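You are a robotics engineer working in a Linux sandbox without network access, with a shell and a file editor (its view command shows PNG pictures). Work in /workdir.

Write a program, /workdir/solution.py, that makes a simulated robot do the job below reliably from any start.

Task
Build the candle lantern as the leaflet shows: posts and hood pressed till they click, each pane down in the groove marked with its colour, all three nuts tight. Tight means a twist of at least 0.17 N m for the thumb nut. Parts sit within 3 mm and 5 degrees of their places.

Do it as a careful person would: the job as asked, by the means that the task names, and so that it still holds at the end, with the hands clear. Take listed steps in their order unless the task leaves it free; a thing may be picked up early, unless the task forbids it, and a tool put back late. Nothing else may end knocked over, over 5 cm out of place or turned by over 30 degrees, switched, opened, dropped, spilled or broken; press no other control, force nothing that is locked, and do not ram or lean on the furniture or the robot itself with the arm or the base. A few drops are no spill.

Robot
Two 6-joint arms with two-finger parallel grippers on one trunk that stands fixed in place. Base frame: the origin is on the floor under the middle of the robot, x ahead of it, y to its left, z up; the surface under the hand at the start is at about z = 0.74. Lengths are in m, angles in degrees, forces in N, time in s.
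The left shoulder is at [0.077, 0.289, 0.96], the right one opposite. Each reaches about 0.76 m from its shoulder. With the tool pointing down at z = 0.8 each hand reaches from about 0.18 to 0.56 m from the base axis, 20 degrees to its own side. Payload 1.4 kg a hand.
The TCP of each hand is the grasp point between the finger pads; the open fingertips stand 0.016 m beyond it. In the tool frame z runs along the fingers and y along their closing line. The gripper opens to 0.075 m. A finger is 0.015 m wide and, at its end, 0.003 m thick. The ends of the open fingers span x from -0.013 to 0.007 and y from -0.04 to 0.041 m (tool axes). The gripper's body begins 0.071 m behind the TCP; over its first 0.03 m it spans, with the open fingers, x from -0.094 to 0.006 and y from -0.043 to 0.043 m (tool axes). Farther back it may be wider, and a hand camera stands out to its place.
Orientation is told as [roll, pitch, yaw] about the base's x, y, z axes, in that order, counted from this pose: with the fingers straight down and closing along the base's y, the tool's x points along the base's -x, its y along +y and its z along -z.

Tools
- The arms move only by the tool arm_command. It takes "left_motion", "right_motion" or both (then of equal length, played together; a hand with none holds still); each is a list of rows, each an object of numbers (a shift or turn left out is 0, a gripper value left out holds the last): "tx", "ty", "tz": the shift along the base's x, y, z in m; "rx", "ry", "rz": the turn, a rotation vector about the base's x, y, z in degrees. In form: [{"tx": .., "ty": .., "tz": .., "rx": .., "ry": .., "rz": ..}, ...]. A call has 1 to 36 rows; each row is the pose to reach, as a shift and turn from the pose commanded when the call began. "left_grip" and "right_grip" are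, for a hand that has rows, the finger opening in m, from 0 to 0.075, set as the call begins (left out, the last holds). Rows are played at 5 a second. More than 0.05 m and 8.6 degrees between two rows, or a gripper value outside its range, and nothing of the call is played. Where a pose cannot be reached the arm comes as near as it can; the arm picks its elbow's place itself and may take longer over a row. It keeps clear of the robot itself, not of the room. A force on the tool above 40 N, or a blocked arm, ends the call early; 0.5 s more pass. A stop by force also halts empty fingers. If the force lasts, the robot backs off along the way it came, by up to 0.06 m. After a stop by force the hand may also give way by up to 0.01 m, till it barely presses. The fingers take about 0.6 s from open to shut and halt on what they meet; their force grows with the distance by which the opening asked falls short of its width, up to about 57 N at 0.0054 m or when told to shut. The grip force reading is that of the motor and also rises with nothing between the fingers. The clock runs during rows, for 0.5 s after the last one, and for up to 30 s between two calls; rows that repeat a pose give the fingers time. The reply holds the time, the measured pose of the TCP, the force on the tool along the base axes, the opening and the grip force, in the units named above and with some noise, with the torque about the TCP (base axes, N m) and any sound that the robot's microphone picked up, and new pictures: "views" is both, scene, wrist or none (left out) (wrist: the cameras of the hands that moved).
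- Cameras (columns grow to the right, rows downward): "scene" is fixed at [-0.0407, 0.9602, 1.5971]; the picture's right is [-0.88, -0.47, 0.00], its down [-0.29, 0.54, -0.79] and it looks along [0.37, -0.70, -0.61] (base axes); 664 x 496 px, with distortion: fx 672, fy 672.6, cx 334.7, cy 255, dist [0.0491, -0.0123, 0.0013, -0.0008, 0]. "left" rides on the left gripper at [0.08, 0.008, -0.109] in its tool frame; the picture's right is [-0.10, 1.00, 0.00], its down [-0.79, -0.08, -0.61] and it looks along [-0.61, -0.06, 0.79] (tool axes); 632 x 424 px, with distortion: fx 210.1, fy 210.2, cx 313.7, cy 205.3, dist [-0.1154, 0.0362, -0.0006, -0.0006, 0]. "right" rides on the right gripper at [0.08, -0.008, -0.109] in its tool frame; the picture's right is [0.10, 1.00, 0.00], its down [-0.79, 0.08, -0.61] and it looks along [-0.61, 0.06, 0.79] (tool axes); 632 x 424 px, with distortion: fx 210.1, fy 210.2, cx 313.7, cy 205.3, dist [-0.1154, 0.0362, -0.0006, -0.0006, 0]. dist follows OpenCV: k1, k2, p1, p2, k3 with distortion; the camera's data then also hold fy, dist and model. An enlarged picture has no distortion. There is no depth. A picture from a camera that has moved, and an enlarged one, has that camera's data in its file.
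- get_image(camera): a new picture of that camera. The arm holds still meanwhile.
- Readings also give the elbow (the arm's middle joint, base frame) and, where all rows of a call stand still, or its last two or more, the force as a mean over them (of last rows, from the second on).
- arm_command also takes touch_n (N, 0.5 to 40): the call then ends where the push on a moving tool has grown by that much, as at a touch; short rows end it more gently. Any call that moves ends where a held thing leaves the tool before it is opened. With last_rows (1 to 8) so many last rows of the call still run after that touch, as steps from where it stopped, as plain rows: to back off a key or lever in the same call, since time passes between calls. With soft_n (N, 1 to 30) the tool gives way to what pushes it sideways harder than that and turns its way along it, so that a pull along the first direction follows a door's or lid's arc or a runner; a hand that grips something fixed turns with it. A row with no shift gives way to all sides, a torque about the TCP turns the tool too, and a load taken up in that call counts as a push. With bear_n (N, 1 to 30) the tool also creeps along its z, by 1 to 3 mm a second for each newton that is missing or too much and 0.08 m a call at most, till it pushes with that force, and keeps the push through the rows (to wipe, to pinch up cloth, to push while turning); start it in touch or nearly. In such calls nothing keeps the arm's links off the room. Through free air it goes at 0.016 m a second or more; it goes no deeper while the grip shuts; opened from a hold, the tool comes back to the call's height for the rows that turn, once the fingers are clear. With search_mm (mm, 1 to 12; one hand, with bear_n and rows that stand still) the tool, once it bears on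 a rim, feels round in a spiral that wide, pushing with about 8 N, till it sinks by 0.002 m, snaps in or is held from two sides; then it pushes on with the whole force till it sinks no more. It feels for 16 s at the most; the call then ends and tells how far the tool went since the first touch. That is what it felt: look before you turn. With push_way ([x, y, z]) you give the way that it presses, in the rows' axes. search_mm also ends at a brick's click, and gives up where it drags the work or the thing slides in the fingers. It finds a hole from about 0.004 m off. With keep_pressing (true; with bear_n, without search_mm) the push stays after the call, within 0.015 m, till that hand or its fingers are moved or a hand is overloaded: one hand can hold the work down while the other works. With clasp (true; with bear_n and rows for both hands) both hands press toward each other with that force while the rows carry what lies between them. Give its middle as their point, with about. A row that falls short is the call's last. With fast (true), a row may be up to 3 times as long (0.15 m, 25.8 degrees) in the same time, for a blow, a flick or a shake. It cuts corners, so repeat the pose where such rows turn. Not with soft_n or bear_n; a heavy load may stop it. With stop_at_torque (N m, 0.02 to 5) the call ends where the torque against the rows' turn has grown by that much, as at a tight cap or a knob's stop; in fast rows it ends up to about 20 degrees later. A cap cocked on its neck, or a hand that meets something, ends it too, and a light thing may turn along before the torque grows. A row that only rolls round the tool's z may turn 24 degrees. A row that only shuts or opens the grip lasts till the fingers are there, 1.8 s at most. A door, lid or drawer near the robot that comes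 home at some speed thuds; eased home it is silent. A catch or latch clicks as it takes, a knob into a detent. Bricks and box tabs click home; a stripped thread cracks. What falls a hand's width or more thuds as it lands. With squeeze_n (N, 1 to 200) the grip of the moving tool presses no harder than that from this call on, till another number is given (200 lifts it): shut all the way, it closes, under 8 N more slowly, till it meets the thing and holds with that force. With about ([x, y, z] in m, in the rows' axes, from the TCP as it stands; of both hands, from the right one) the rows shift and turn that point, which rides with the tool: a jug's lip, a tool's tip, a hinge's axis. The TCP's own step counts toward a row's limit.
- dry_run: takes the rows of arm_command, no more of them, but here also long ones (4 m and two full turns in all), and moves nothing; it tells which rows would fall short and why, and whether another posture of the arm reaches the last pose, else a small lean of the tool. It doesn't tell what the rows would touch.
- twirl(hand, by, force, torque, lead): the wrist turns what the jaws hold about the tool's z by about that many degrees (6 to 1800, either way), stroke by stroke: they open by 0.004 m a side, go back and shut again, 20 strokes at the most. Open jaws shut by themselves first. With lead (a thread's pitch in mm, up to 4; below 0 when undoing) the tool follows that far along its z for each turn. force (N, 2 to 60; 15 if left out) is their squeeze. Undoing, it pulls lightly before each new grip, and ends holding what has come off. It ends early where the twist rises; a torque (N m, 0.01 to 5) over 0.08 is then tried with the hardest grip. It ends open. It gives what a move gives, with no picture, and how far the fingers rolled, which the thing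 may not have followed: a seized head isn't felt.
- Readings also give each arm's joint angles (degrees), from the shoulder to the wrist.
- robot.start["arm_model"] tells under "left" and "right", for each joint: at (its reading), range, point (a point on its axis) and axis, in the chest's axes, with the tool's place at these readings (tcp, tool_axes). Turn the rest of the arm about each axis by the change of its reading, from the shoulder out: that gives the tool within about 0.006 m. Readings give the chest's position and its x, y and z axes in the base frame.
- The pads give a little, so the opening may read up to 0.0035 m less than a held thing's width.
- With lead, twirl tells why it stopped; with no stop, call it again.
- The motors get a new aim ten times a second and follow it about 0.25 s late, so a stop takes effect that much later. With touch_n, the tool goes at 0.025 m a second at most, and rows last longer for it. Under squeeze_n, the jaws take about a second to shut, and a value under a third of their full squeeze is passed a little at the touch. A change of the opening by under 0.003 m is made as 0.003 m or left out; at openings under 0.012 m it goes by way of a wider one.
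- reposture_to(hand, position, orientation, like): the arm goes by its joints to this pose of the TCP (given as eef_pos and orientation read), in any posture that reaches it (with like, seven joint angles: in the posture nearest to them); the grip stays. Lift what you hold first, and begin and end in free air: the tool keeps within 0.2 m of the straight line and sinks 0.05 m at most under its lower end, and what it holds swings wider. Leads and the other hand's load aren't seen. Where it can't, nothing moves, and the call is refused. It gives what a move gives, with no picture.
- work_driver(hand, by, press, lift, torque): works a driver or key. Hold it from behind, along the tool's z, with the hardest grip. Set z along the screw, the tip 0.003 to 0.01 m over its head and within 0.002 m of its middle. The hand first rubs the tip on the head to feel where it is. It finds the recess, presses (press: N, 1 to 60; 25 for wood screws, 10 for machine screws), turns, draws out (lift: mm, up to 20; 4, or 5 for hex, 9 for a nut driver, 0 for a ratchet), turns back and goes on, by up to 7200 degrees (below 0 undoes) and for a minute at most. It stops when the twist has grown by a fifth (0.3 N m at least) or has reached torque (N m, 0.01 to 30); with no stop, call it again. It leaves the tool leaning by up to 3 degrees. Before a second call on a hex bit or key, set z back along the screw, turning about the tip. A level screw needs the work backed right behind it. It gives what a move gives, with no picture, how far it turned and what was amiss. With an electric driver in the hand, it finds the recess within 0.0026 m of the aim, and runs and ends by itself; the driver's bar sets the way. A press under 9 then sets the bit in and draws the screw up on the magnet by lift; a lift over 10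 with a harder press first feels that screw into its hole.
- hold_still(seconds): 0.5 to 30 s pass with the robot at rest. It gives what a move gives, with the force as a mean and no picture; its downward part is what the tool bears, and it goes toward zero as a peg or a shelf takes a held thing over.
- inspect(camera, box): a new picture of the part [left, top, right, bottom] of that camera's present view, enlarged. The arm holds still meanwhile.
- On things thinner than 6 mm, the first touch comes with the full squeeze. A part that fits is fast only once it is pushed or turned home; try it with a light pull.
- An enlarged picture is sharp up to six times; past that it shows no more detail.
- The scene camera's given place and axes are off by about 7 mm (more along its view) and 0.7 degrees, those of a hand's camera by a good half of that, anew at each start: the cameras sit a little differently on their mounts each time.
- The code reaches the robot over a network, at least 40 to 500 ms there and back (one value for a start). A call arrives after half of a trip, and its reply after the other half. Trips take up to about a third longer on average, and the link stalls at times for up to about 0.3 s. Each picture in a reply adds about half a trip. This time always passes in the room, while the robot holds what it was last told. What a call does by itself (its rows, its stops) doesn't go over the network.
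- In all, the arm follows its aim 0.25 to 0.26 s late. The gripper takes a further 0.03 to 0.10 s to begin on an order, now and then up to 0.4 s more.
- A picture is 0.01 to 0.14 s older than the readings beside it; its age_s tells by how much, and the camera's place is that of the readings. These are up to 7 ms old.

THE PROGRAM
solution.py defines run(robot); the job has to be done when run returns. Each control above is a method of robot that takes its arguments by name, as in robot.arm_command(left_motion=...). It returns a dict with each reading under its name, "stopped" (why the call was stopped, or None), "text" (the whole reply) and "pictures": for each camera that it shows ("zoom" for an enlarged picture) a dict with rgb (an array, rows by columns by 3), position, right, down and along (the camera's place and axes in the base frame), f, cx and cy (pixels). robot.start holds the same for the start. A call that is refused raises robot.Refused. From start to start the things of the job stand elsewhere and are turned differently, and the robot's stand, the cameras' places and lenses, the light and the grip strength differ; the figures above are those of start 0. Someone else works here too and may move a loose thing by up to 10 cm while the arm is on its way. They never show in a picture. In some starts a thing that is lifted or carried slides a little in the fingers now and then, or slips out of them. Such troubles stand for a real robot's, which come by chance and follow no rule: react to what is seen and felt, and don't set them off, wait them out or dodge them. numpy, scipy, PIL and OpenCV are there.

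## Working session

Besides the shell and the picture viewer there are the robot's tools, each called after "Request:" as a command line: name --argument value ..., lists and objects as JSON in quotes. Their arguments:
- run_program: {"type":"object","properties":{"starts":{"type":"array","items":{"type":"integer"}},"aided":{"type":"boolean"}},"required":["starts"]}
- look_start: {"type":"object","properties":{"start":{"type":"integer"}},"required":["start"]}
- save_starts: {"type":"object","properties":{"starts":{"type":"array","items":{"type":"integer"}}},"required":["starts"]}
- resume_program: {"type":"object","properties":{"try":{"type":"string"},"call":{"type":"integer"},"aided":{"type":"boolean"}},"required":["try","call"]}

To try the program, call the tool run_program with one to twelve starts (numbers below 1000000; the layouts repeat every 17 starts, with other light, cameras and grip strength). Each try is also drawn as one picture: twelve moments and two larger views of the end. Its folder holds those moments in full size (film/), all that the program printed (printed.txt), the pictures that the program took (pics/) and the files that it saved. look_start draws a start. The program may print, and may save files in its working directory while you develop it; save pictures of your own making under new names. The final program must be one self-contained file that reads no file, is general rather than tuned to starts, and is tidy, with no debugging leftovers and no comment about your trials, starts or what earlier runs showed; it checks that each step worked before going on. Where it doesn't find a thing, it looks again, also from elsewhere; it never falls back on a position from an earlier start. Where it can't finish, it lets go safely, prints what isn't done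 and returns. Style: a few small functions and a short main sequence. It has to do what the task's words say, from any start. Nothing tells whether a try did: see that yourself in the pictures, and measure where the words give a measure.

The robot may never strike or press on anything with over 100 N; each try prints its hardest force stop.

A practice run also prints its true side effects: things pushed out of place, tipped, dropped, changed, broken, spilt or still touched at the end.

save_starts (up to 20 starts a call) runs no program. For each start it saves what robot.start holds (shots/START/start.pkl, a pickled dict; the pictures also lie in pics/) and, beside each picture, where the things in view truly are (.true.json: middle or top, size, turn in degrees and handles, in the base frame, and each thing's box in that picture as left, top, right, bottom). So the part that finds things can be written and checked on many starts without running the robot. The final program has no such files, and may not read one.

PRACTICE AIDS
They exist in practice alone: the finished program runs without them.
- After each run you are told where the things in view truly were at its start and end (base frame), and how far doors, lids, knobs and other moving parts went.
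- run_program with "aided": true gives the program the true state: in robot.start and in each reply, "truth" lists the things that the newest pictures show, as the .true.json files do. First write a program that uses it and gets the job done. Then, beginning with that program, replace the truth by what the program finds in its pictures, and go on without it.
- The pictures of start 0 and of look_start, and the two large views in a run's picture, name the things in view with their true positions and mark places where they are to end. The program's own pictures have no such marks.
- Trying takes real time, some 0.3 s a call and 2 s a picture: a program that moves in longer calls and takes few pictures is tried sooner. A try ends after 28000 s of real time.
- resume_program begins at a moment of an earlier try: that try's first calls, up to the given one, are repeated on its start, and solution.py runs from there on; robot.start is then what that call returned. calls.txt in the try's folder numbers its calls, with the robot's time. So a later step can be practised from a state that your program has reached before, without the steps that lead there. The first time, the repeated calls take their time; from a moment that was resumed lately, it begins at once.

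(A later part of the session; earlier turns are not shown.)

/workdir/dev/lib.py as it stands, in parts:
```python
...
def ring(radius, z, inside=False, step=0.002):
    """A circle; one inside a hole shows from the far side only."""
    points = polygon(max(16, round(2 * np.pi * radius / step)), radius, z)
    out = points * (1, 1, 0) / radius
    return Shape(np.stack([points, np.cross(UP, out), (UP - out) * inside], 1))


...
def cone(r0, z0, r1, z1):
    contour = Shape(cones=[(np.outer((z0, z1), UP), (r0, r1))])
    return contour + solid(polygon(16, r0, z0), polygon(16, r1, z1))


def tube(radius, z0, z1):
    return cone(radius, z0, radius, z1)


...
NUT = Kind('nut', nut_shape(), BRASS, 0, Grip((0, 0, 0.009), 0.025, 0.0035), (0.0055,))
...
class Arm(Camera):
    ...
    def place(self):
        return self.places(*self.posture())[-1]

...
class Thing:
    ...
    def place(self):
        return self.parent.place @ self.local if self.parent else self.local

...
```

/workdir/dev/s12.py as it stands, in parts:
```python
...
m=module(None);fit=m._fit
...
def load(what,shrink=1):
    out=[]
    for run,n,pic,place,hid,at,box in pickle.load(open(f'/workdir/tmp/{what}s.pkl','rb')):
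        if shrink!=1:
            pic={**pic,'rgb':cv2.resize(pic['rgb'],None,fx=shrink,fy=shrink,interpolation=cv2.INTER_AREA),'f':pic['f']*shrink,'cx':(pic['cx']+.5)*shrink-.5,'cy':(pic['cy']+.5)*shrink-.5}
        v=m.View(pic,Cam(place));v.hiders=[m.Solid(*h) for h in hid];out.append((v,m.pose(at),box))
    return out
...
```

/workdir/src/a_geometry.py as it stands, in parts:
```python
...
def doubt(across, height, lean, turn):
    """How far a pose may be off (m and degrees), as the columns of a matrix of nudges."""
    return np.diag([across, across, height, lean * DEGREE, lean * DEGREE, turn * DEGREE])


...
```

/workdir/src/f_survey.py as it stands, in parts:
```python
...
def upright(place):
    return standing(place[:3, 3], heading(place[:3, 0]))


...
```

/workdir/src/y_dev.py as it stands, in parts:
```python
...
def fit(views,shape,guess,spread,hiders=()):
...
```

```bash
cd /workdir && cat src/g_plan.py src/h_skills.py
```

```text
# ---------------------------------------------------------------- choosing arms, grips and places

TILTS = (10, 18, 26, 34, 42, 49, 54, 60, 65)
HOVER = 0.01


@dataclass
class Plan:
    """An arm, the tool's place in the part's axes, and the part's places at the start and the end."""
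    cost: float
    tilt: float = 90
    arm: Arm = None
    hold: np.ndarray = None
    start: np.ndarray = None
    end: np.ndarray = None


def holding(grip, yaw, tilt):
    """The tool's place in a part's axes: the pads' middle line at the point, their lowest corner at the floor."""
    past = (grip.point[2] - grip.floor - 0.007 * np.sin(tilt * DEGREE)) / np.cos(tilt * DEGREE)
    tool = pointing(grip.point, yaw, tilt) @ pose((0, 0, max(past, 0.004) - 0.016))
    return raised(tool, grip.floor - apply(tool, np.array([0.007, 0, 0.016]))[2])


def holds(kind):
    return [(tilt, holding(kind.grip, yaw, tilt)) for tilt in TILTS for yaw in kind.grip.yaws]


def easiest(arm, places, hold, rise, opening, obstacles):
    """The cost of the place where the hand gets best at a part and can rise with it, and that place."""
    options, best = [], (np.inf, None)
    for place in places:
        high = arm.solve(raised(place @ hold, rise))
        low = high if high is None else arm.solve(place @ hold)
        if low is not None:
            options.append(((strain(high) + strain(low)) / 2, place, (low, (low + high) / 2, high)))
    for cost, place, postures in sorted(options, key=lambda option: option[0]):
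        for posture in postures:
            if cost < best[0]:
                cost += crowding(arm.places(posture), opening, obstacles)
        if cost < best[0]:
            best = cost, place
    return best


def lift_for(thing):
    """How far a thing must go straight up to come free."""
    return 0.034 if not thing.parent or thing.parent.kind is not BASE else thing.kind.mouths[0] + HOVER


def plan(cell, thing, end, rise):
    """The best way to bring a thing to an end, coming down there by rise."""
    kind, best = thing.kind, Plan(np.inf)
    starts, ends = thing.place @ kind.turns(), end @ kind.turns()
    here, there = cell.obstacles(), cell.obstacles([thing])
    if thing.parent in cell.arms:
        hold = inverse(thing.local)
        cost, end = easiest(thing.parent, ends, hold, rise, kind.grip.width + 0.012, there)
        return Plan(cost, 0, thing.parent, hold, thing.place, end) if cost < np.inf else best
    for (tilt, hold), arm in itertools.product(holds(kind), cell.arms):
        cost = (tilt / 40) ** 2
        if cost < best.cost:
            taking, start = easiest(arm, starts, hold, lift_for(thing), kind.grip.width + 0.02, here)
            if cost + taking < best.cost:
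                putting, end = easiest(arm, ends, hold, rise, kind.grip.width + 0.012, there)
                if cost + taking + putting < best.cost:
                    best = Plan(cost + taking + putting, tilt, arm, hold, start, end)
    return best


def free_spots(cell, thing, kept_free=np.zeros((0, 3))):
    """Places on the table with room around them, those in easy reach first."""
    spots = table_spots(0, 2, 0.02)
    spots = spots[(spots[:, 0] > cell.edge + 0.035) & (spots[:, 0] < 0.62) & (abs(spots[:, 1]) < 0.48)]
    room = clearance(spots, np.r_[cell.obstacles([thing]), kept_free]) - np.ptp(thing.skin[:, :2], axis=0).max() / 2
    reach = np.min([norm((spots - arm.shoulder[:3, 3])[:, :2]) for arm in cell.arms], 0)
    costs = abs(reach - 0.37) + 2 * np.maximum(0.05 - room, 0) + 0.15 * norm(spots - thing.middle)
    costs[room < 0.015] = np.inf
    while costs.min() < np.inf:
        spot = spots[costs.argmin()]
        costs[norm(spots - spot) < 0.05] = np.inf
        yield standing(spot, heading(thing.place[:3, 0]))


def station(cell):
    """Where to build: near the edge between the racks, turned so that the arms reach all the sides."""
    base, choices = cell.lantern, []
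    fixed = np.concatenate([t.skin for t in cell.things if t.kind in LANDMARKS and t is not base])
    for x, y in itertools.product(max(cell.edge + 0.08, 0.39) + np.arange(3) * 0.01, np.arange(-0.06, 0.16, 0.005)):
        place = standing((x, y), bearing_to(cell.arms[0], np.array([x, y])) + 72)
        room = clearance(footprint(place), fixed).min()
        choices.append((abs(y - 0.04) + 3 * x + 4 * max(0.022 - room, 0) + (room < 0.004), place))
    return min(choices, key=lambda choice: choice[0])[1]


def footprint(place):
    return np.concatenate([polygon(48, radius, 0) for radius in (0.092, 0.07, 0.045, 0.02)]) + place[:3, 3]


def viewpoint(cell, thing, way, rise):
    """The posture in which the free hand best watches a thing go to the end of its way."""
    watcher, hand = cell.other(way.arm), hand_shape(round(thing.kind.grip.width, 3))
    hands = [hand.at(raised(way.end @ way.hold, height)) for height in (0, rise, rise + 0.04)]
    obstacles = np.concatenate([cell.obstacles([thing]), way.arm.limbs().skin[::13]] + [h.skin[::3] for h in hands])
    sights = [apply(raised(way.end, height), thing.kind.shape.skin[::9]) for height in (0, rise)]
    point, hiders = (sights[1].mean(0) + cell.lantern.middle) / 2, cell.hiders([thing])
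    own_line = unit((way.end @ way.hold @ way.arm.mount - way.end)[:2, 3])
    choices = []
    for yaw, tilt, distance in itertools.product((0, -25, 25, -50, 50), (20, 35, 50), (0.28, 0.33, 0.38)):
        choices.append(aloft(watcher, gazing(point, distance, bearing_to(watcher, point) + yaw, tilt, 18)))

    def cost(angles):
        places = watcher.places(angles)
        eye = (places[-1] @ watcher.mount)[:3, 3]
        blocked = sum(hidden(points, eye, hiders + shape.solids).mean() for points, shape in zip(sights, hands))
        return (0.5 * strain(angles) + 2 * blocked + 2 * (own_line @ unit((eye - way.end[:3, 3])[:2])) ** 2
                + 5 * norm(eye - point) + 3 * crowding(places, WIDE, obstacles, 0.06)
                + 0.3 * abs(angles - watcher.angles).max())

    return min((angles for angles in choices if angles is not None), key=cost)


# ---------------------------------------------------------------- taking and putting

def rise_by(arm, height):
    arm.glide(ascent(arm, arm.angles)[:2 + int(height / 0.016)])


def press(arm, point, force):
    """Bear down at a point without leaning the hand, unless that asks too much of the wrist."""
    beyond = arm.bearing(arm.angles, point, -force * UP)
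    if abs(beyond).max() < 12 * DEGREE:
        aim = arm.aiming(arm.angles) + beyond
        arm.play([*np.linspace(arm.aim, aim, 3 + int(force / 4))[1:], aim])


def grasp(cell, thing, way):
    """Look at a thing from above, go down to it and shut the fingers on it."""
    arm, grip = way.arm, thing.kind.grip
    thing.put(way.start, thing.parent)
    go_alone(cell, arm, ascent(arm, *arm.way([thing.place @ way.hold]))[:5][-1], grip.width + 0.02)
    view = cell.look(arm, thing.skin, 0.012)
    lean = 1.2 if thing.parent else 0.2
    found = cell.fit(thing, [view], joined(blur_of(view, thing.place), doubt(0.003, 0.0005, lean, 1.5)))
    if found.quality < SEEN:
        raise Trouble(f'the {thing.kind.name} is not where it was')
    thing.put(found.place, thing.parent)
    tool = thing.place @ way.hold
    arm.glide(ascent(arm, *arm.way([tool]))[3:0:-1])
    for _ in range(3):
        arm.move(tool)
        if norm(gap(arm.place, tool)[:3]) < 0.0013:
            break
    arm.grip(0)
    say('grasped', thing.kind.name, arm.opening)  #DEV
    if not arm.grips(thing.kind):
        raise Trouble(f'the fingers missed the {thing.kind.name}')
    arm.relax()
    offset = apply(inverse(arm.place), tool[:3, 3]) * (1, 0, 1)
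    thing.put(arm.place @ pose(offset) @ inverse(way.hold), arm)


def take(cell, thing, way):
    if not way.arm:
        raise Trouble(f'no hand can bring the {thing.kind.name} there')
    if thing.parent is not way.arm:
        lift = lift_for(thing)
        grasp(cell, thing, way)
        way.arm.expect_weight(thing.kind.weight)
        way.arm.move(raised(way.arm.place, lift), 0.006)


def release(thing, parent=None):
    arm = thing.parent
    arm.expect_weight(0)
    arm.relax()
    thing.put(thing.place, parent)
    arm.grip(thing.kind.grip.width + 0.012)


def looseness(thing):
    """How far a held thing may have slid and turned between the pads."""
    if thing.kind is BASE:
        return carry(pose(thing.kind.grip.point)) @ doubt(0.002, 0.002, 4, 8)
    return carry(inverse(thing.local)) @ np.diag([0.003, 0.0004, 0.003, 0.006, 0.04, 0.006])


def see_held(cell, thing, slack=1):
    found = cell.fit(thing, [cell.look(thing.parent, thing.skin, 0.015 * slack)], slack * looseness(thing))
    if found.quality < SEEN:
        raise Trouble(f'the {thing.kind.name} has slipped')
    thing.put(found.place, thing.parent)


def set_down(cell, thing, place):
    """Put a held thing on the table."""
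    arm = thing.parent
    see_held(cell, thing)
    travel(cell, arm, *arm.way([raised(place, 0.025) @ inverse(thing.local)]))
    see_held(cell, thing)
    arm.move(raised(place, 0.007) @ inverse(thing.local))
    arm.expect_weight(0)
    arm.move(raised(place, -0.002) @ inverse(thing.local), 0.003, False)
    release(thing)
    thing.put(upright(thing.place))
    rise_by(arm, 0.05)


# ---------------------------------------------------------------- fitting parts to the lantern

def register(cell, view, leads):
    """Make the lantern and a view of it agree, by moving the lantern if the view leads, else the view."""
    lantern = cell.lantern
    spread = joined(blur_of(view, lantern.place), doubt(0.002, 0.001, 0.2, 1))
    found = cell.fit(lantern, [view], spread)
    if found.quality < SEEN:
        return False
    if leads:
        lantern.put(found.place)
    view.place = lantern.place @ inverse(found.place) @ view.place
    cover = np.linalg.inv(found.firmness + np.linalg.inv(spread @ spread.T))
    view.blur = carry(lantern.place) @ joined(np.linalg.cholesky(cover), doubt(0.0001, 0.0001, 0.02, 0.02))
    return True


def measure(cell, arm, thing):
    """Find a thing's place at the lantern with both hands' cameras, in the frame of the working arm."""
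    points = np.r_[cell.lantern.skin[::5], thing.skin[::5]]
    views = [cell.look(camera, points, 0.006) for camera in (arm, cell.other(arm)) if not parked(camera)]
    views = [view for view in views if register(cell, view, view.camera is arm)]
    if not views:
        raise Trouble('the lantern is not where it was')
    spread = looseness(thing) if thing.parent is views[0].camera else doubt(0.003, 0.003, 2, 2)
    firm, slid = (cell.fit(thing, views, joined(share * spread, carry(inverse(thing.place)) @ views[0].blur))
                  for share in (0.25, 1.3))
    found = slid if slid.quality > firm.quality + 0.08 else firm
    if found.quality < SEEN:
        raise Trouble(f'the {thing.kind.name} is not where it should be')
    thing.put(found.place, thing.parent)


def off_seat(cell, thing, seat):
    """How far a thing is from its seat: sideways, in height, and in degrees."""
    miss = gap(cell.lantern.place @ seat, thing.place)
    say('    off', (miss[:3] * 1e3).round(1), (miss[3:] / DEGREE).round(1))  #DEV
    return norm(miss[:2]), miss[2], norm(miss[3:6 if thing.kind.period else 5]) / DEGREE


def lower_to(cell, thing, seat, height, step=0.006, free=True):
    thing.parent.move(raised(cell.lantern.place @ seat, height) @ inverse(thing.local), step, free)


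def enter(cell, thing, seat, mouth):
    """Line a held thing up above a mouth and lower it in; where it stands on the rim, try again."""
    for attempt in range(4):
        for height in (0.008, 0.004, 0.006, 0.003, 0.003):
            lower_to(cell, thing, seat, mouth + height, free=mouth == thing.kind.mouths[0])
            measure(cell, thing.parent, thing)
            aside, _, degrees = off_seat(cell, thing, seat)
            if aside < 0.0011 and degrees < 1.2 and height < 0.007:
                break
        lower_to(cell, thing, seat, max(mouth - 0.007, -0.002), 0.003, False)
        if off_seat(cell, thing, seat)[1] < mouth - 0.003:
            return
        measure(cell, thing.parent, thing)
        if off_seat(cell, thing, seat)[1] < mouth - 0.004:
            return
        say('RIM', thing.kind.name, mouth)  #DEV
    raise Trouble(f'the {thing.kind.name} does not go in')


def push_home(cell, thing, seat):
    """Lower a thing to its seat and press it lightly, or ever harder till it clicks."""
    arm = thing.parent
    lower_to(cell, thing, seat, -0.002, 0.008, False)
    off_seat(cell, thing, seat)  #DEV
    point, arm.clicked = apply(thing.place, np.array(thing.kind.grip.point)), False
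    for force in (12, 15, 18, 21, 25, 29) if thing.kind.clicks else (5,):
        if not arm.clicked:
            press(arm, point, force)
            say('    pressed', force)  #DEV
    off_seat(cell, thing, seat)  #DEV


def insert(cell, thing, way):
    """Take a thing, lower it into the seat at the end of its way, and see that it stays there."""
    take(cell, thing, way)
    kind, arm, lantern = thing.kind, way.arm, cell.lantern
    seat, rise = inverse(lantern.place) @ way.end, kind.mouths[0] + HOVER
    travel(cell, arm, *arm.way([raised(way.end, rise) @ inverse(thing.local)]))
    travel(cell, cell.other(arm), viewpoint(cell, thing, way, rise), WIDE)
    measure(cell, arm, thing)
    off_seat(cell, thing, seat)  #DEV
    for mouth in kind.mouths:
        enter(cell, thing, seat, mouth)
    push_home(cell, thing, seat)
    thing.done = kind.clicks and arm.clicked
    release(thing)
    rise_by(arm, 0.03)
    if not thing.done:
        measure(cell, arm, thing)
        aside, height, degrees = off_seat(cell, thing, seat)
        say('SEATED', kind.name, (1e3 * gap(lantern.place @ seat, thing.place)[:3]).round(1), '%.1f' % degrees)  #DEV
        if aside > 0.005 or degrees > 5 or height > (0.0015 if kind.clicks else 0.0055):
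            raise Trouble(f'the {kind.name} does not sit in its place')
    thing.put(lantern.place @ seat, lantern)
    lantern.put(upright(lantern.place))


# ---------------------------------------------------------------- screwing the nuts down

NUT_OPENING = NUT.grip.width + 0.012
TIGHT = 0.27


def stroke(cell, arm, nut, hold):
    """The longest run of postures, 8 degrees apart, in which a hand can turn a nut clockwise."""
    obstacles, runs = cell.obstacles([nut]), [[]]
    for angle in range(0, 720, 8):
        angles = arm.solve(raised(nut.place, 0.001) @ turned(-angle) @ hold)
        if angles is not None and strain(angles) < 2.5 and crowding(arm.places(angles), NUT_OPENING, obstacles) < 1:
            runs[-1].append(angles)
        else:
            runs.append([])
    return max(runs, key=len)


def turn(arm, path, force=0):
    """Turn a nut along a path, bearing lightly on it.  Returns the twist against the turn."""
    aims = [aim + arm.bearing(angles, arm.place[:3, 3], -force * UP) for aim, angles in zip(arm.leading(path)[0], path)]
    arm.play(aims + aims[-1:] * 2)
    say('    turn', len(path), arm.reply[arm.name + '_ft_torque'], arm.reply[arm.name + '_wrist_force'], arm.opening, ((path[-1] - arm.angles) / DEGREE).round(1))  #DEV
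    return arm.reply[arm.name + '_ft_torque'][2]


def tighten(arm, path, idle):
    """Turn a nut in small steps with the hardest grip, if it resists.  Returns whether it is tight."""
    arm.grip(0)
    twists = []
    for start, end in zip(path, path[1:]):
        for angles in ((start + end) / 2, end):
            twists.append(turn(arm, [angles]) - idle)
            if len(twists) > 2 and not 0.06 < np.mean(twists[-2:]) < TIGHT - 0.02:
                return twists[-1] > 0.2
    return np.mean(twists[-2:]) > 0.22


def reach_nut(cell, nut):
    """Put the open hand that can turn it farthest around a nut.  Returns the arm and its stroke."""
    choices = [(arm, holding(NUT.grip, 0, tilt), tilt) for arm in cell.arms for tilt in (10, 18, 26)]
    arm, hold, _ = max(choices, key=lambda choice: len(stroke(cell, choice[0], nut, choice[1])) - choice[2] / 4)
    path = stroke(cell, arm, nut, hold)
    say('STROKE', arm.name, _, len(path))  #DEV
    if len(path) < 10:
        raise Trouble('no hand can turn the nut')
    go_alone(cell, arm, ascent(arm, path[len(path) // 2])[:3][-1], NUT_OPENING)
    register(cell, cell.look(arm, cell.lantern.skin, 0.006), True)
    path = stroke(cell, arm, nut, hold)
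    arm.glide(ascent(arm, path[len(path) // 2])[1::-1])
    return arm, path


def screw_down(cell, nut, seat):
    """Run a nut down with a grip so light that it slips once the nut is home, then tighten it."""
    nut.local = seat
    arm, path = reach_nut(cell, nut)
    idle, degrees, at = [], 0, len(path) // 2
    while degrees < 3600:
        arm.glide(path[at::-1], free=False)
        arm.grip(0, 8)
        if not arm.grips(NUT):
            raise Trouble('the fingers missed the nut')
        nearly = degrees > 1700
        at = len(path) - (6 if nearly else 1)
        idle.append(turn(arm, path[:at + 1], 0 if nearly else 1))
        degrees += 8 * at
        if nearly and tighten(arm, path[at:], np.median(idle)):
            break
        arm.relax()
        arm.grip(NUT_OPENING)
    else:
        raise Trouble('the nut does not get tight')
    arm.relax()
    arm.grip(NUT_OPENING)
    rise_by(arm, 0.03)
    measure(cell, arm, nut)
    height, nut.local = off_seat(cell, nut, seat)[1], seat
    cell.lantern.put(upright(cell.lantern.place))
    say('TIGHT after', degrees, 'height %.1f' % (1e3 * height))  #DEV
    if height > 0.003:
        raise Trouble('the nut is stuck on its rod')
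```

```bash
cd /workdir && cat src/w_main.py src/y_dev.py src/z_exp.py; cat dev/ed.py dev/s12.py dev/replay.py dev/world.py; ls dev runs | head -120
```

```text
# ---------------------------------------------------------------- after a mishap

def free_hands(cell):
    """Open a hand that holds nothing, and draw both hands up."""
    for arm in cell.arms:
        for thing in arm.children[:]:
            if thing.done or not arm.grips(thing.kind):
                thing.put(thing.place)
                arm.expect_weight(0)
        if arm.shut and not arm.children:
            arm.grip(arm.opening + 0.012)
        if not parked(arm):
            rise_by(arm, 0.04 + sum(sum(thing.kind.mouths[:1]) for thing in arm.children))


def recover(cell, thing):
    """Find out where the lantern is, and the thing that was being worked with."""
    lantern, (rack, local) = cell.lantern, thing.home
    if thing.parent in cell.arms:
        see_held(cell, thing, 4)
    if not lantern.parent:
        find_again(cell, lantern)
    if thing.parent not in cell.arms and thing is not lantern and not thing.done:
        nooks = [(lantern, lantern.place @ seat) for seat in open_seats(cell, thing.kind)]
        if norm((thing.place - lantern.place)[:2, 3]) < 0.085:
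            nooks.append((lantern, thing.place))
        if rack:
            find_again(cell, rack)
            nooks.append((rack, rack.place @ local))
        find_again(cell, thing, nooks)


def persist(step, cell, *arguments):
    """Do a step; after a mishap get the hands clear, take stock and try again."""
    for attempt in range(5):
        try:
            if attempt:
                free_hands(cell)
            if attempt and arguments:
                recover(cell, arguments[0])
            return step(cell, *arguments)
        except Trouble as trouble:
            print('Mishap:', trouble)
            mishap(cell, *arguments[:1])  #DEV
    raise Trouble('too many mishaps')


def withdraw(cell):
    """Put down what the hands hold, and take them out of the way."""
    with contextlib.suppress(Trouble):
        free_hands(cell)
    for arm in cell.arms:
        for thing in arm.children[:]:
            with contextlib.suppress(Trouble):
                move_aside(cell, thing)
    for arm in cell.arms:
        with contextlib.suppress(Trouble):
            park(cell, arm)


# ---------------------------------------------------------------- the job

def move_aside(cell, thing, kept_free=np.zeros((0, 3))):
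    """Put a loose thing down at a free spot in easy reach."""
    ways = [plan(cell, thing, spot, 0.02) for spot in itertools.islice(free_spots(cell, thing, kept_free), 3)]
    way = min(ways, key=lambda way: way.cost, default=Plan(np.inf))
    say('ASIDE', thing.kind.name, [round(w.cost, 2) for w in ways], way.tilt, way.arm and way.end[:2, 3])  #DEV
    take(cell, thing, way)
    set_down(cell, thing, way.end)


def carry_base(cell, base, goal):
    way = plan(cell, base, goal, 0.025)
    say('BASE WAY', way.cost, way.tilt, way.arm and way.arm.name, goal[:2, 3])  #DEV
    take(cell, base, way)
    set_down(cell, base, way.end)
    for view in close_views(cell, base):
        found = cell.fit(base, [view], joined(blur_of(view, base.place), doubt(0.006, 0.0005, 0.1, 5)))
        if found.quality > SURE:
            return base.put(upright(found.place))
    raise Trouble('the base is not where it was put')


def set_up_base(cell):
    """Clear the place where both hands can work on the lantern, and put the base there."""
    goal = station(cell)
    for thing in cell.things:
        if thing.kind in LOOSE and clearance(thing.skin, footprint(goal)).min() < 0.02:
            persist(move_aside, cell, thing, footprint(goal))
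    persist(carry_base, cell, cell.lantern, goal)
    persist(read_marks, cell, cell.lantern)
    persist(read_panes, cell, *cell.all(PANE_RACK))


def open_seats(cell, kind):
    """The seats that still lack their part, the farthest from the left arm first."""
    taken = [child.local[:3, 3] for child in cell.lantern.children if child.kind is kind and child.done]
    seats = [seat for seat in SEATS.get(kind, ()) if all(norm(seat[:3, 3] - place) > 0.01 for place in taken)]
    return sorted(seats, key=lambda seat: -norm((cell.lantern.place @ seat - cell.arms[0].shoulder)[:3, 3]))


def part_for(cell, kind, seat):
    """The nearest loose part that suits a seat."""
    parts = [thing for thing in cell.all(kind) if not thing.done]
    if kind is PANE:
        parts = [pane for pane in parts if pane.orange == cell.marks[round(heading(seat[:3, 3])) % 360]]
    return min(parts, key=lambda thing: norm((thing.place - cell.lantern.place @ seat)[:3, 3]))


def plan_to(cell, thing, seat):
    return plan(cell, thing, cell.lantern.place @ seat, thing.kind.mouths[0] + HOVER)


def pass_over(cell, pane, seat):
    """Stand a pane in a slot from which the other hand can take it to its own."""
    place, parent, options = pane.place, pane.parent, []
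    for slot in open_seats(cell, PANE):
        first = plan_to(cell, pane, slot)
        pane.put(cell.lantern.place @ slot)
        options.append((first.cost + plan_to(cell, pane, seat).cost, first))
        pane.put(place, parent)
    insert(cell, pane, min(options, key=lambda option: option[0])[1])


def bring(cell, thing, seat):
    """Bring a part to its seat; by way of another place, if one grip does not serve."""
    way = plan_to(cell, thing, seat)
    say('PLAN', thing.kind.name, way.cost, way.tilt)  #DEV
    if way.tilt > {HOOD: 26, CUP: 42, CANDLE: 42, NUT: 42, PANE: 42}.get(thing.kind, 50):
        if thing.kind is PANE:
            pass_over(cell, thing, seat)
        elif not thing.home[0]:
            move_aside(cell, thing)
        way = plan_to(cell, thing, seat)
    say('WAY', thing.kind.name, way.cost, way.arm and way.arm.name, way.tilt)  #DEV
    insert(cell, thing, way)


def install(cell, thing, seat):
    on_rod = thing.kind is NUT and thing.parent is cell.lantern and norm((thing.local - seat)[:2, 3]) < 0.005
    if not (thing.done or on_rod):
        bring(cell, thing, seat)
    if thing.kind is NUT:
        screw_down(cell, thing, raised(seat, -THREAD))
    thing.done = True


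def run(robot):
    cell = Cell(robot)
    try:
        persist(survey, cell)
        set_up_base(cell)
        for kind in SEATS:
            for seat in open_seats(cell, kind):
                persist(install, cell, part_for(cell, kind, seat), seat)
    except Trouble as trouble:
        undone = [kind.name for kind in SEATS if sum(thing.done for thing in cell.all(kind)) < len(SEATS[kind])]
        print(f'The lantern is unfinished ({trouble}). Not done:', ', '.join(undone))
    withdraw(cell)


# ---- development harness (not in the final program)
import pickle, time, os, sys, traceback
np.set_printoptions(precision=4, suppress=True, linewidth=200)
cv2.setNumThreads(1)
class Dev: log=None; n=0; pics=0; fits=0; t=0; out='.'; stop=()
def say(*a):
    if Dev.log is None: Dev.log=open(Dev.out+'/log.txt','w',buffering=1)
    print(f'[c{Dev.n} {Dev.t:.0f}s cpu{time.process_time():.0f}]',*a,file=Dev.log)
class Tap:
    def __init__(s,robot):
        s.robot,s.start,s.Refused=robot,robot.start,robot.Refused;s.f=open('tape.pkl','wb');s.dump(('start',{},robot.start))
    def dump(s,x):
        name,k,r=x;r=dict(r);r['pictures']={c:{**p,'rgb':cv2.imencode('.png',p['rgb'],[cv2.IMWRITE_PNG_COMPRESSION,1])[1]} for c,p in r.get('pictures',{}).items()}
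        pickle.dump((name,k,r),s.f);s.f.flush()
    def __getattr__(s,name):
        if name.startswith('__'): raise AttributeError(name)
        def call(**k):
            Dev.n+=1;r=getattr(s.robot,name)(**k);s.dump((name,k,r));Dev.t=r.get('time_s',Dev.t)
            extra=[l for l in r.get('text','').split('\n') if not l.startswith(('left_','right_','chest','time_s')) and l.strip() and 'allow a turn' not in l]
            if name!='inspect' and extra: say('   TEXT',extra)
            return r
        return call
def overlay(view,shape,place,hiders,guess=None):
    im=(np.sqrt(view.light)**.8*255).astype('u1')
    for T,c in ((guess,(80,80,255)),(place,None)):
        if T is None: continue
        o=Outline(view,shape,T,hiders)
        if len(o.points):
            for u,w in zip(o.drawn(T)[0],o.measure(T,1)[2]): cv2.circle(im,tuple(np.round(u*16).astype(int).tolist()),10,c or ((0,255,0) if w>.3 else (255,0,0)),-1,cv2.LINE_AA,4)
    return im if view.camera.name=='scene' else im[::-1,::-1]
_fit=fit
def fit(views,shape,guess,spread,hiders=()):
    f=_fit(views,shape,guess,spread,hiders);Dev.fits+=1;fr=sys._getframe(1)
    thing=fr.f_locals.get('thing');who=fr.f_code.co_name
    while who in('fit','<listcomp>','<genexpr>'): fr=fr.f_back;who=fr.f_code.co_name;thing=thing or fr.f_locals.get('thing')
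    d=guess[:3,:3]@gap(guess,f.place).reshape(2,3).T
    say(f'  fit#{Dev.fits} {who} {thing.kind.name if thing else ""} {"+".join(v.camera.name for v in views)} q={f.quality:.2f} at',f.place[:3,3].round(4),'d',(d[:,0]*1e3).round(1),(d[:,1]/DEGREE).round(1))
    os.makedirs(Dev.out+'/fits',exist_ok=True)
    cv2.imwrite(f'{Dev.out}/fits/{Dev.fits:03d}.jpg',np.hstack([cv2.resize(overlay(v,shape,f.place,hiders),(632,421)) for v in views])[...,::-1],[cv2.IMWRITE_JPEG_QUALITY,88])
    return f
def dump_cell(cell,name):
    keep=[(c,c.robot,c.lens) for c in (cell.scene,*cell.arms)];kinds=[(t,t.kind) for t in cell.things]
    for c,_,l in keep: c.robot=None;c.lens={**l,'rgb':l['rgb'][...,:0]}
    class P(pickle.Pickler):
        def persistent_id(s,o):
            if isinstance(o,Kind): return ('kind',o.name)
            if isinstance(o,type) and o.__name__ in('Cell','Arm','Camera','Thing','Sighting'): return ('class',o.__name__)
    P(open(f'{Dev.out}/{name}.cell','wb')).dump(cell)
    for c,r,l in keep: c.robot=r;c.lens=l
def load_cell(path,robot=None):
    class U(pickle.Unpickler):
        def persistent_load(s,p): return globals()[p[1]] if p[0]=='class' else next(k for k in globals().values() if isinstance(k,Kind) and k.name==p[1])
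    cell=U(open(path,'rb')).load()
    for c in (cell.scene,*cell.arms): c.robot=robot
    return cell
def checkpoint(cell,name):
    dump_cell(cell,f'ck{Dev.n:04d}');say('CHECKPOINT',Dev.n,name)
    if name in Dev.stop: raise SystemExit
def begin(robot):
    "cell from scratch, or from the checkpoint that tmp/resume.txt names"
    if robot.start['time_s']==0: return None
    run,n=open('/workdir/tmp/resume.txt').read().split();Dev.n=int(n)
    cell=load_cell(f'/workdir/runs/{run}/ck{Dev.n:04d}.cell',robot)
    for a in cell.arms: a.read(robot.start)
    return cell
def dump_any(obj,cell,path):
    keep=[(c,c.robot,c.lens) for c in (cell.scene,*cell.arms)]
    for c,_,l in keep: c.robot=None;c.lens={**l,'rgb':l['rgb'][...,:0]}
    class P(pickle.Pickler):
        def persistent_id(s,o):
            if isinstance(o,Kind): return ('kind',o.name)
            if isinstance(o,type) and o.__name__ in('Cell','Arm','Camera','Thing','Sighting','View','Solid','Shape','Fit'): return ('class',o.__name__)
    P(open(path,'wb')).dump(obj)
    for c,r,l in keep: c.robot=r;c.lens=l
def load_any(path):
    class U(pickle.Unpickler):
        def persistent_load(s,p): return globals()[p[1]] if p[0]=='class' else next(k for k in globals().values() if isinstance(k,Kind) and k.name==p[1])
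    return U(open(path,'rb')).load()
def mishap(cell,thing=None):
    say('MISHAP',thing and (thing.kind.name,getattr(thing.parent,'name',None),thing.place[:3,3].round(3)),repr(sys.exc_info()[1]),[f.name for f in traceback.extract_tb(sys.exc_info()[2])],[(a.name,a.opening) for a in cell.arms])
    dump_cell(cell,f'mh{Dev.n:04d}')
    if thing: cv2.imwrite(f'{Dev.out}/mh{Dev.n:04d}.jpg',np.sqrt(cell.scene.look(standing(thing.place[:3,3])[:3,3]+.06*UP,.17).light)[...,::-1]*255)
def run(robot):
    robot=Tap(robot);Dev.stop=open('/workdir/tmp/stop.txt').read().split()
    cell=None;fails=0
    try:
        cell=begin(robot)
        if not cell:
            cell=Cell(robot);persist(survey,cell);cell.ready=False
            for t in cell.things:
                if not t.parent: say(t.kind.name,t.place[:3,3],round(heading(t.place[:3,0]),1))
            checkpoint(cell,'survey')
        if not cell.ready:
            set_up_base(cell);cell.ready=True;checkpoint(cell,'base')
        for kind in SEATS:
            for seat in open_seats(cell, kind):
                thing=part_for(cell, kind, seat)
                try: persist(install, cell, thing, seat)
                except Trouble:
                    say('GAVE UP',kind.name);print('GAVE UP',kind.name);withdraw(cell);thing.done=True;fails+=1
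                    if fails>2 or any(a.children for a in cell.arms): raise
                checkpoint(cell,kind.name)
        withdraw(cell);say('FINISHED',fails)
        cv2.imwrite('end.jpg',np.sqrt(cell.scene.look(cell.lantern.skin,.03).light)[...,::-1]*255)
    except SystemExit: pass
    except Exception:
        say(traceback.format_exc());cell and dump_cell(cell,'crash');print(traceback.format_exc()[-200:])
def sub(path,a,b,n=1):
    path='/workdir/src/'+path;s=open(path).read()
    assert a in s,(path,a)
    open(path,'w').write(s.replace(a,b,n))
def cut(path,a,b,new):
    "replace from marker a up to (not including) marker b"
    path='/workdir/src/'+path;s=open(path).read();i=s.index(a);j=s.index(b,i+1) if b else len(s)
    open(path,'w').write(s[:i]+new+s[j:])
from replay import *
import vis
m=module(None);fit=m._fit
class Cam:
    name='left'
    def __init__(s,p): s.p=p
    def posture(s,p): return None
    def placed(s,p): return (s.p,)
def load(what,shrink=1):
    out=[]
    for run,n,pic,place,hid,at,box in pickle.load(open(f'/workdir/tmp/{what}s.pkl','rb')):
        if shrink!=1:
            pic={**pic,'rgb':cv2.resize(pic['rgb'],None,fx=shrink,fy=shrink,interpolation=cv2.INTER_AREA),'f':pic['f']*shrink,'cx':(pic['cx']+.5)*shrink-.5,'cy':(pic['cy']+.5)*shrink-.5}
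        v=m.View(pic,Cam(place));v.hiders=[m.Solid(*h) for h in hid];out.append((v,m.pose(at),box))
    return out
if __name__=='__main__':
    D=load('nut');print([(d[2][2]-d[2][0],round(d[0].focal/210,1)) for d in D])
    ims=[m.overlay(v,m.NUT.shape,p,[]) for v,p,_ in D[::6]][:6]
    vis.sheet([np.ascontiguousarray(cv2.resize(i,(632,424))) for i in ims],'a.png',3,.8,list(range(6)))
"""replay(run): run that run's own solution against its tape; hooks may be set on the namespace"""
import pickle,cv2,os,sys,numpy as np
class Replay:
    class Refused(Exception): pass
    def __init__(s,d):
        s.f=open(f'/workdir/runs/{d}/tape.pkl','rb');s.start=s.next()[2]
    def next(s):
        n,k,r=pickle.load(s.f)
        for p in r.get('pictures',{}).values(): p['rgb']=cv2.imdecode(p['rgb'],1)
        return n,k,r
    def __getattr__(s,name):
        if name.startswith('__'): raise AttributeError(name)
        def call(**k):
            n,kk,r=s.next();assert n==name,(n,name);return r
        return call
def replay(d,hook=None):
    os.makedirs('/workdir/tmp/rp',exist_ok=True);os.chdir('/workdir/tmp/rp')
    import types;m=types.ModuleType('sol');sys.modules['sol']=m
    exec(compile(open(f'/workdir/runs/{d}/solution.py').read(),'sol','exec'),m.__dict__)
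    m.Tap.dump=lambda s,x:None
    if hook: hook(m)
    m.run(Replay(d));return m
class Stop(BaseException): pass
def module(d):
    os.makedirs('/workdir/tmp/rp',exist_ok=True);os.chdir('/workdir/tmp/rp')
    import types;m=types.ModuleType('sol');sys.modules['sol']=m
    exec(compile(open(f'/workdir/runs/{d}/solution.py' if d else '/workdir/dev/lib.py').read(),'sol','exec'),m.__dict__)
    m.Tap.dump=lambda s,x:None
    return m
def at(d,name,m=None):
    "module and cell at a checkpoint ('ck0434' or 'mh0448'), with the tape going on from there"
    m=m or module(d);r=Replay(d);n=int(name[2:])
    for _ in range(n): pickle.load(r.f)
    m.Dev.n=n
    return m,m.load_cell(f'/workdir/runs/{d}/{name}.cell',m.Tap(r))
def calls(d,a=0,b=10**9):
    f=open(f'/workdir/runs/{d}/tape.pkl','rb');n=0
    try:
        while n<=b:
            x=pickle.load(f)
            if n>=a: yield (n,*x)
            n+=1
    except EOFError: pass
def zoom(r):
    p=dict(r['pictures']['zoom']);p['rgb']=cv2.imdecode(p['rgb'],1);return p
from lib import *
import lib,json
class R:
    def __init__(s,k): s.start=pickle.load(open(f'/workdir/shots/{k}/start.pkl','rb'))
    def reposture_to(s,**k): return s.start
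    def inspect(s,camera,box):
        p=s.start['pictures'][camera];K=np.array([[p['f'],0,p['cx']],[0,p['f'],p['cy']],[0,0,1]])
        return dict(pictures=dict(zoom={**p,'rgb':cv2.undistort(p['rgb'],K,np.array(p['dist']))}))
Dev.out='/workdir/tmp'
def world(k):
    cell=Cell(R(k));T={}
    for c in ('scene','left','right'):
        for t in json.load(open(f'/workdir/shots/{k}/pics/000_{c}.true.json'))['things']: T[t['name'],tuple(t['centre'])]=t
    g=lambda n:[t for (m,_),t in T.items() if n in m]
    for n,kind,off in (('lantern base',BASE,0),('copper roof',ROOF,0),('slotted frame',FRAME,0),('candle cup',CUP,0),('lantern candle',CANDLE,0),('thumb nut',NUT,0)):
        for t in g(n): cell.things.append(Thing(kind,standing(t['centre'],t['yaw']+off)))
    P=np.array([t['centre'] for t in g('pane')]);assert len(P)==6
    cell.things+=new_thing(PANE_RACK,standing(P.mean(0),g('pane')[0]['yaw']+90)).family()
    S=np.array([t['centre'] for t in g('sleeve')]);yaw=g('sleeve')[0]['yaw']+90;assert len(S)==3
    cell.things+=new_thing(POST_RACK,standing(S.mean(0),yaw)@pose((0,1.5*PITCH,0))).family()
    find_edge(cell,[cell.look(c,np.array([.4,0,.74]),1) for c in (cell.scene,*cell.arms)])
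    return cell
if __name__=='__main__':
  for k in range(17):
    try: c=world(k)
    except AssertionError: print(k,'?');continue
    sk=lambda kind:apply(c.all(kind)[0].place,kind.shape.skin)
    a,b=sk(PANE_RACK),sk(POST_RACK)
    print(k,'edge %.3f'%c.edge,'gap y %.3f %.3f'%(b[:,1].max(),a[:,1].min()),'rack x',a[a[:,1].argmin(),0].round(2),b[b[:,1].argmax(),0].round(2),*[(n.name,c.all(n)[0].place[:2,3].round(2).tolist()) for n in (BASE,ROOF,FRAME,CUP,CANDLE) if c.all(n)])
dev:
__pycache__
bundle.py
cal2.py
d1.py
d2.py
d3.py
d4.py
d5.py
d6.py
ed.py
exph.py
fv.py
j1.py
j2.py
j3.py
j4.py
j5.py
kin.py
kin0.py
lib.py
m1.py
m2.py
m3.py
m4.py
m5.py
m6.py
m7.py
m8.py
n1.py
n2.py
p1.py
p2.py
p3.py
p4.py
p5.py
p6.py
p7.py
replay.py
s1.py
s10.py
s11.py
s12.py
s2.py
s3.py
s4.py
s5.py
s6.py
s7.py
s8.py
s9.py
see.py
t1.py
t2.py
t3.py
tape.py
vis.py
world.py

runs:
002_start3
003_start2
004_start10
004_start2
004_start3
004_start4
005_start2
005_start3
006_start2
007_start10
007_start3
007_start4
008_start3
008_start4
009_start3
009_start4
010_start13
011_start1
011_start9
012_start12
012_start9
013_start12
013_start5
013_start9
014_start9
016_start0
016_start12
016_start3
016_start9
017_start3
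018_start3
019_start0
019_start1
019_start10
019_start11
019_start12
019_start13
019_start2
019_start4
019_start6
019_start7
019_start8
019_start9
```

```bash
cd /workdir && cp -r src tmp/src_bak2 && cat > dev/s13.py <<'E'
from s12 import *
import itertools
D=load('nut',0.55)
def test(shape,label):
    out=[]
    for v,p,_ in D:
        g=m.upright(p)
        f=fit([v],shape,g,m.doubt(0.004,0.004,.3,1),[])
        out.append((f.quality,(f.place[2,3]-0.74)*1e3))
    o=np.array(out);print(label,'q %.3f min %.2f  z med %.2f sd %.2f'%(o[:,0].mean(),o[:,0].min(),np.median(o[:,1]),o[:,1].std()),flush=True)
def nut(R,z0,z1,r,top,h,extra=None):
    s=m.tube(R,z0,z1)+m.ring(R,z0)+m.ring(r,top)+m.ring(h,top)
    return s+extra if extra else s
test(m.NUT.shape,'now')
for R,r,h in [(0.0122,0.0116,0.0034),(0.012,0.0114,0.0034),(0.012,0.011,0.0034),(0.012,0.0112,0.0032),(0.0122,0.0112,0.0036),(0.0118,0.011,0.0033)]:
    test(nut(R,0.0045,0.013,r,0.014,h),str((R,r,h)))
E
cd dev && time python3 s13.py; grep -h "thumb nut" -A8 /workdir/shots/0/pics/000_scene.true.json | head -40
```

```text
now q 0.622 min 0.51  z med -3.37 sd 1.16
(0.0122, 0.0116, 0.0034) q 0.584 min 0.47  z med -0.91 sd 0.62
(0.012, 0.0114, 0.0034) q 0.568 min 0.46  z med 1.05 sd 0.79
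(0.012, 0.011, 0.0034) q 0.474 min 0.37  z med 3.50 sd 1.51
(0.012, 0.0112, 0.0032) q 0.513 min 0.38  z med 2.89 sd 1.29
(0.0122, 0.0112, 0.0036) q 0.509 min 0.40  z med 1.56 sd 1.18
(0.0118, 0.011, 0.0033) q 0.490 min 0.38  z med 4.60 sd 1.86
{"time_s": 0.0, "things": [{"name": "lantern base", "centre": [0.542, 0.029, 0.815], "size": [0.184, 0.159, 0.149], "yaw": 14.0, "tilt": 0, "foot_top_z": [0.74, 0.889], "box": [249, 180, 336, 282]}, {"name": "column sleeve", "centre": [0.382, -0.219, 0.804], "size": [0.013, 0.013, 0.096], "yaw": -91.0, "tilt": 0, "foot_top_z": [0.756, 0.852], "box": [409, 170, 417, 211]}, {"name": "column sleeve", "centre": [0.381, -0.255, 0.804], "size": [0.013, 0.013, 0.096], "yaw": -91.0, "tilt": 0, "foot_top_z": [0.756, 0.852], "box": [415, 163, 424, 204]}, {"name": "column sleeve", "centre": [0.381, -0.291, 0.804], "size": [0.013, 0.013, 0.096], "yaw": -91.0, "tilt": 0, "foot_top_z": [0.756, 0.852], "box": [421, 155, 429, 195]}, {"name": "candle cup", "centre": [0.463, -0.339, 0.749], "size": [0.051, 0.051, 0.018], "yaw": 4.0, "tilt": 0, "foot_top_z": [0.74, 0.758], "box": [397, 170, 410, 187]}, {"name": "lantern candle", "centre": [0.405, 0.429, 0.775], "size": [0.04, 0.04, 0.07], "yaw": 96.0, "tilt": 0, "foot_top_z": [0.74, 0.81], "box": [222, 387, 252, 432]}, {"name": "slotted frame", "centre": [0.577, 0.294, 0.746], "size": [0.184, 0.159, 0.012], "yaw": -96.0, "tilt": 0, "foot_top_z": [0.74, 0.752], "box": [148, 298, 252, 366]}, {"name": "orange pane", "centre": [0.387, 0.363, 0.808], "size": [0.052, 0.003, 0.125], "yaw": 2.0, "tilt": 1, "foot_top_z": [0.746, 0.871], "box": [251, 332, 285, 393]}, {"name": "teal pane", "centre": [0.388, 0.327, 0.808], "size": [0.052, 0.003, 0.125], "yaw": 2.0, "tilt": 1, "foot_top_z": [0.746, 0.871], "box":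 [263, 317, 296, 377]}, {"name": "orange pane", "centre": [0.393, 0.219, 0.808], "size": [0.052, 0.003, 0.125], "yaw": 2.0, "tilt": 1, "foot_top_z": [0.746, 0.871], "box": [296, 277, 325, 333]}, {"name": "teal pane", "centre": [0.39, 0.291, 0.808], "size": [0.052, 0.003, 0.125], "yaw": 2.0, "tilt": 1, "foot_top_z": [0.746, 0.871], "box": [274, 303, 306, 362]}, {"name": "orange pane", "centre": [0.391, 0.255, 0.808], "size": [0.052, 0.003, 0.125], "yaw": 2.0, "tilt": 1, "foot_top_z": [0.746, 0.871], "box": [286, 289, 315, 347]}, {"name": "teal pane", "centre": [0.394, 0.183, 0.808], "size": [0.052, 0.003, 0.125], "yaw": 2.0, "tilt": 1, "foot_top_z": [0.746, 0.871], "box": [305, 265, 334, 321]}, {"name": "copper roof", "centre": [0.631, -0.218, 0.773], "size": [0.184, 0.159, 0.066], "yaw": -174.0, "tilt": 0, "foot_top_z": [0.74, 0.806], "box": [277, 162, 346, 205]}, {"name": "corner post", "centre": [0.383, -0.111, 0.804], "size": [0.013, 0.013, 0.115], "yaw": -91.0, "tilt": 0, "foot_top_z": [0.747, 0.862], "box": [389, 195, 397, 237]}, {"name": "thumb nut", "centre": [0.373, 0.009, 0.747], "size": [0.025, 0.025, 0.014], "yaw": -65.0, "tilt": 0, "foot_top_z": [0.74, 0.754], "box": [365, 266, 378, 277]}]}
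real	0m24.701s
user	0m24.118s
sys	0m0.365s
```

```bash
cd /workdir/dev && sed -i '/^test(m.NUT/,$d' s13.py && cat >> s13.py <<'E'
for R,z0,z1,r,h in [(0.012,0.0045,0.013,0.0116,0.0037),(0.012,0.0045,0.013,0.0116,0.0039),(0.012,0.004,0.013,0.0116,0.0037),(0.012,0.005,0.013,0.0116,0.0037),(0.0121,0.0045,0.013,0.0117,0.0037),(0.0119,0.0045,0.013,0.0117,0.0037),(0.012,0.0055,0.013,0.0116,0.0037),(0.012,0.0035,0.013,0.0116,0.0037)]:
    test(nut(R,z0,z1,r,0.014,h),str((R,z0,z1,r,h)))
E
time python3 s13.py
```

```text
(0.012, 0.0045, 0.013, 0.0116, 0.0037) q 0.626 min 0.51  z med -0.24 sd 0.59
(0.012, 0.0045, 0.013, 0.0116, 0.0039) q 0.618 min 0.49  z med -0.38 sd 0.60
(0.012, 0.004, 0.013, 0.0116, 0.0037) q 0.592 min 0.47  z med -1.01 sd 0.63
(0.012, 0.005, 0.013, 0.0116, 0.0037) q 0.613 min 0.51  z med 0.55 sd 0.71
(0.0121, 0.0045, 0.013, 0.0117, 0.0037) q 0.623 min 0.51  z med -1.08 sd 0.69
(0.0119, 0.0045, 0.013, 0.0117, 0.0037) q 0.601 min 0.49  z med -0.70 sd 0.83
(0.012, 0.0055, 0.013, 0.0116, 0.0037) q 0.570 min 0.41  z med 0.76 sd 0.91
(0.012, 0.0035, 0.013, 0.0116, 0.0037) q 0.545 min 0.40  z med -1.15 sd 0.87
real	0m27.012s
user	0m26.793s
sys	0m0.323s
```

```bash
cd /workdir/dev && cat > s14.py <<'E'
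from s12 import *
D=load('hood',0.7);print(len(D))
def test(shape,label):
    out=[]
    for v,p,_ in D:
        f=fit([v],shape,m.upright(p),m.doubt(0.004,0.004,.3,1),[])
        out.append((f.quality,(f.place[2,3]-0.74)*1e3))
    o=np.array(out);print(label,'q %.3f min %.2f  z med %.2f sd %.2f'%(o[:,0].mean(),o[:,0].min(),np.median(o[:,1]),o[:,1].std()),flush=True)
def hood(r,R,z,t=0.004,h=0.028): return m.tube(r, 0, z-.0002) + m.ring(r, 0) + m.ring(R, z) + m.cone(R, z, t, h)
for a in [(.0172,.0222,.0172),(.017,.022,.017),(.0172,.022,.0172),(.0172,.022,.0165),(.0175,.022,.0172),(.0168,.022,.0172),(.0172,.0222,.0165)]: test(hood(*a),str(a))
E
time python3 s14.py
```

```text
11
(0.0172, 0.0222, 0.0172) q 0.626 min 0.53  z med -1.24 sd 0.47
(0.017, 0.022, 0.017) q 0.627 min 0.52  z med 0.17 sd 0.44
(0.0172, 0.022, 0.0172) q 0.599 min 0.49  z med -0.52 sd 0.45
(0.0172, 0.022, 0.0165) q 0.599 min 0.50  z med 0.76 sd 0.44
(0.0175, 0.022, 0.0172) q 0.535 min 0.43  z med -0.85 sd 0.62
(0.0168, 0.022, 0.0172) q 0.622 min 0.52  z med 0.06 sd 0.44
(0.0172, 0.0222, 0.0165) q 0.573 min 0.44  z med -0.22 sd 0.51
real	0m6.250s
user	0m6.348s
sys	0m0.084s
```

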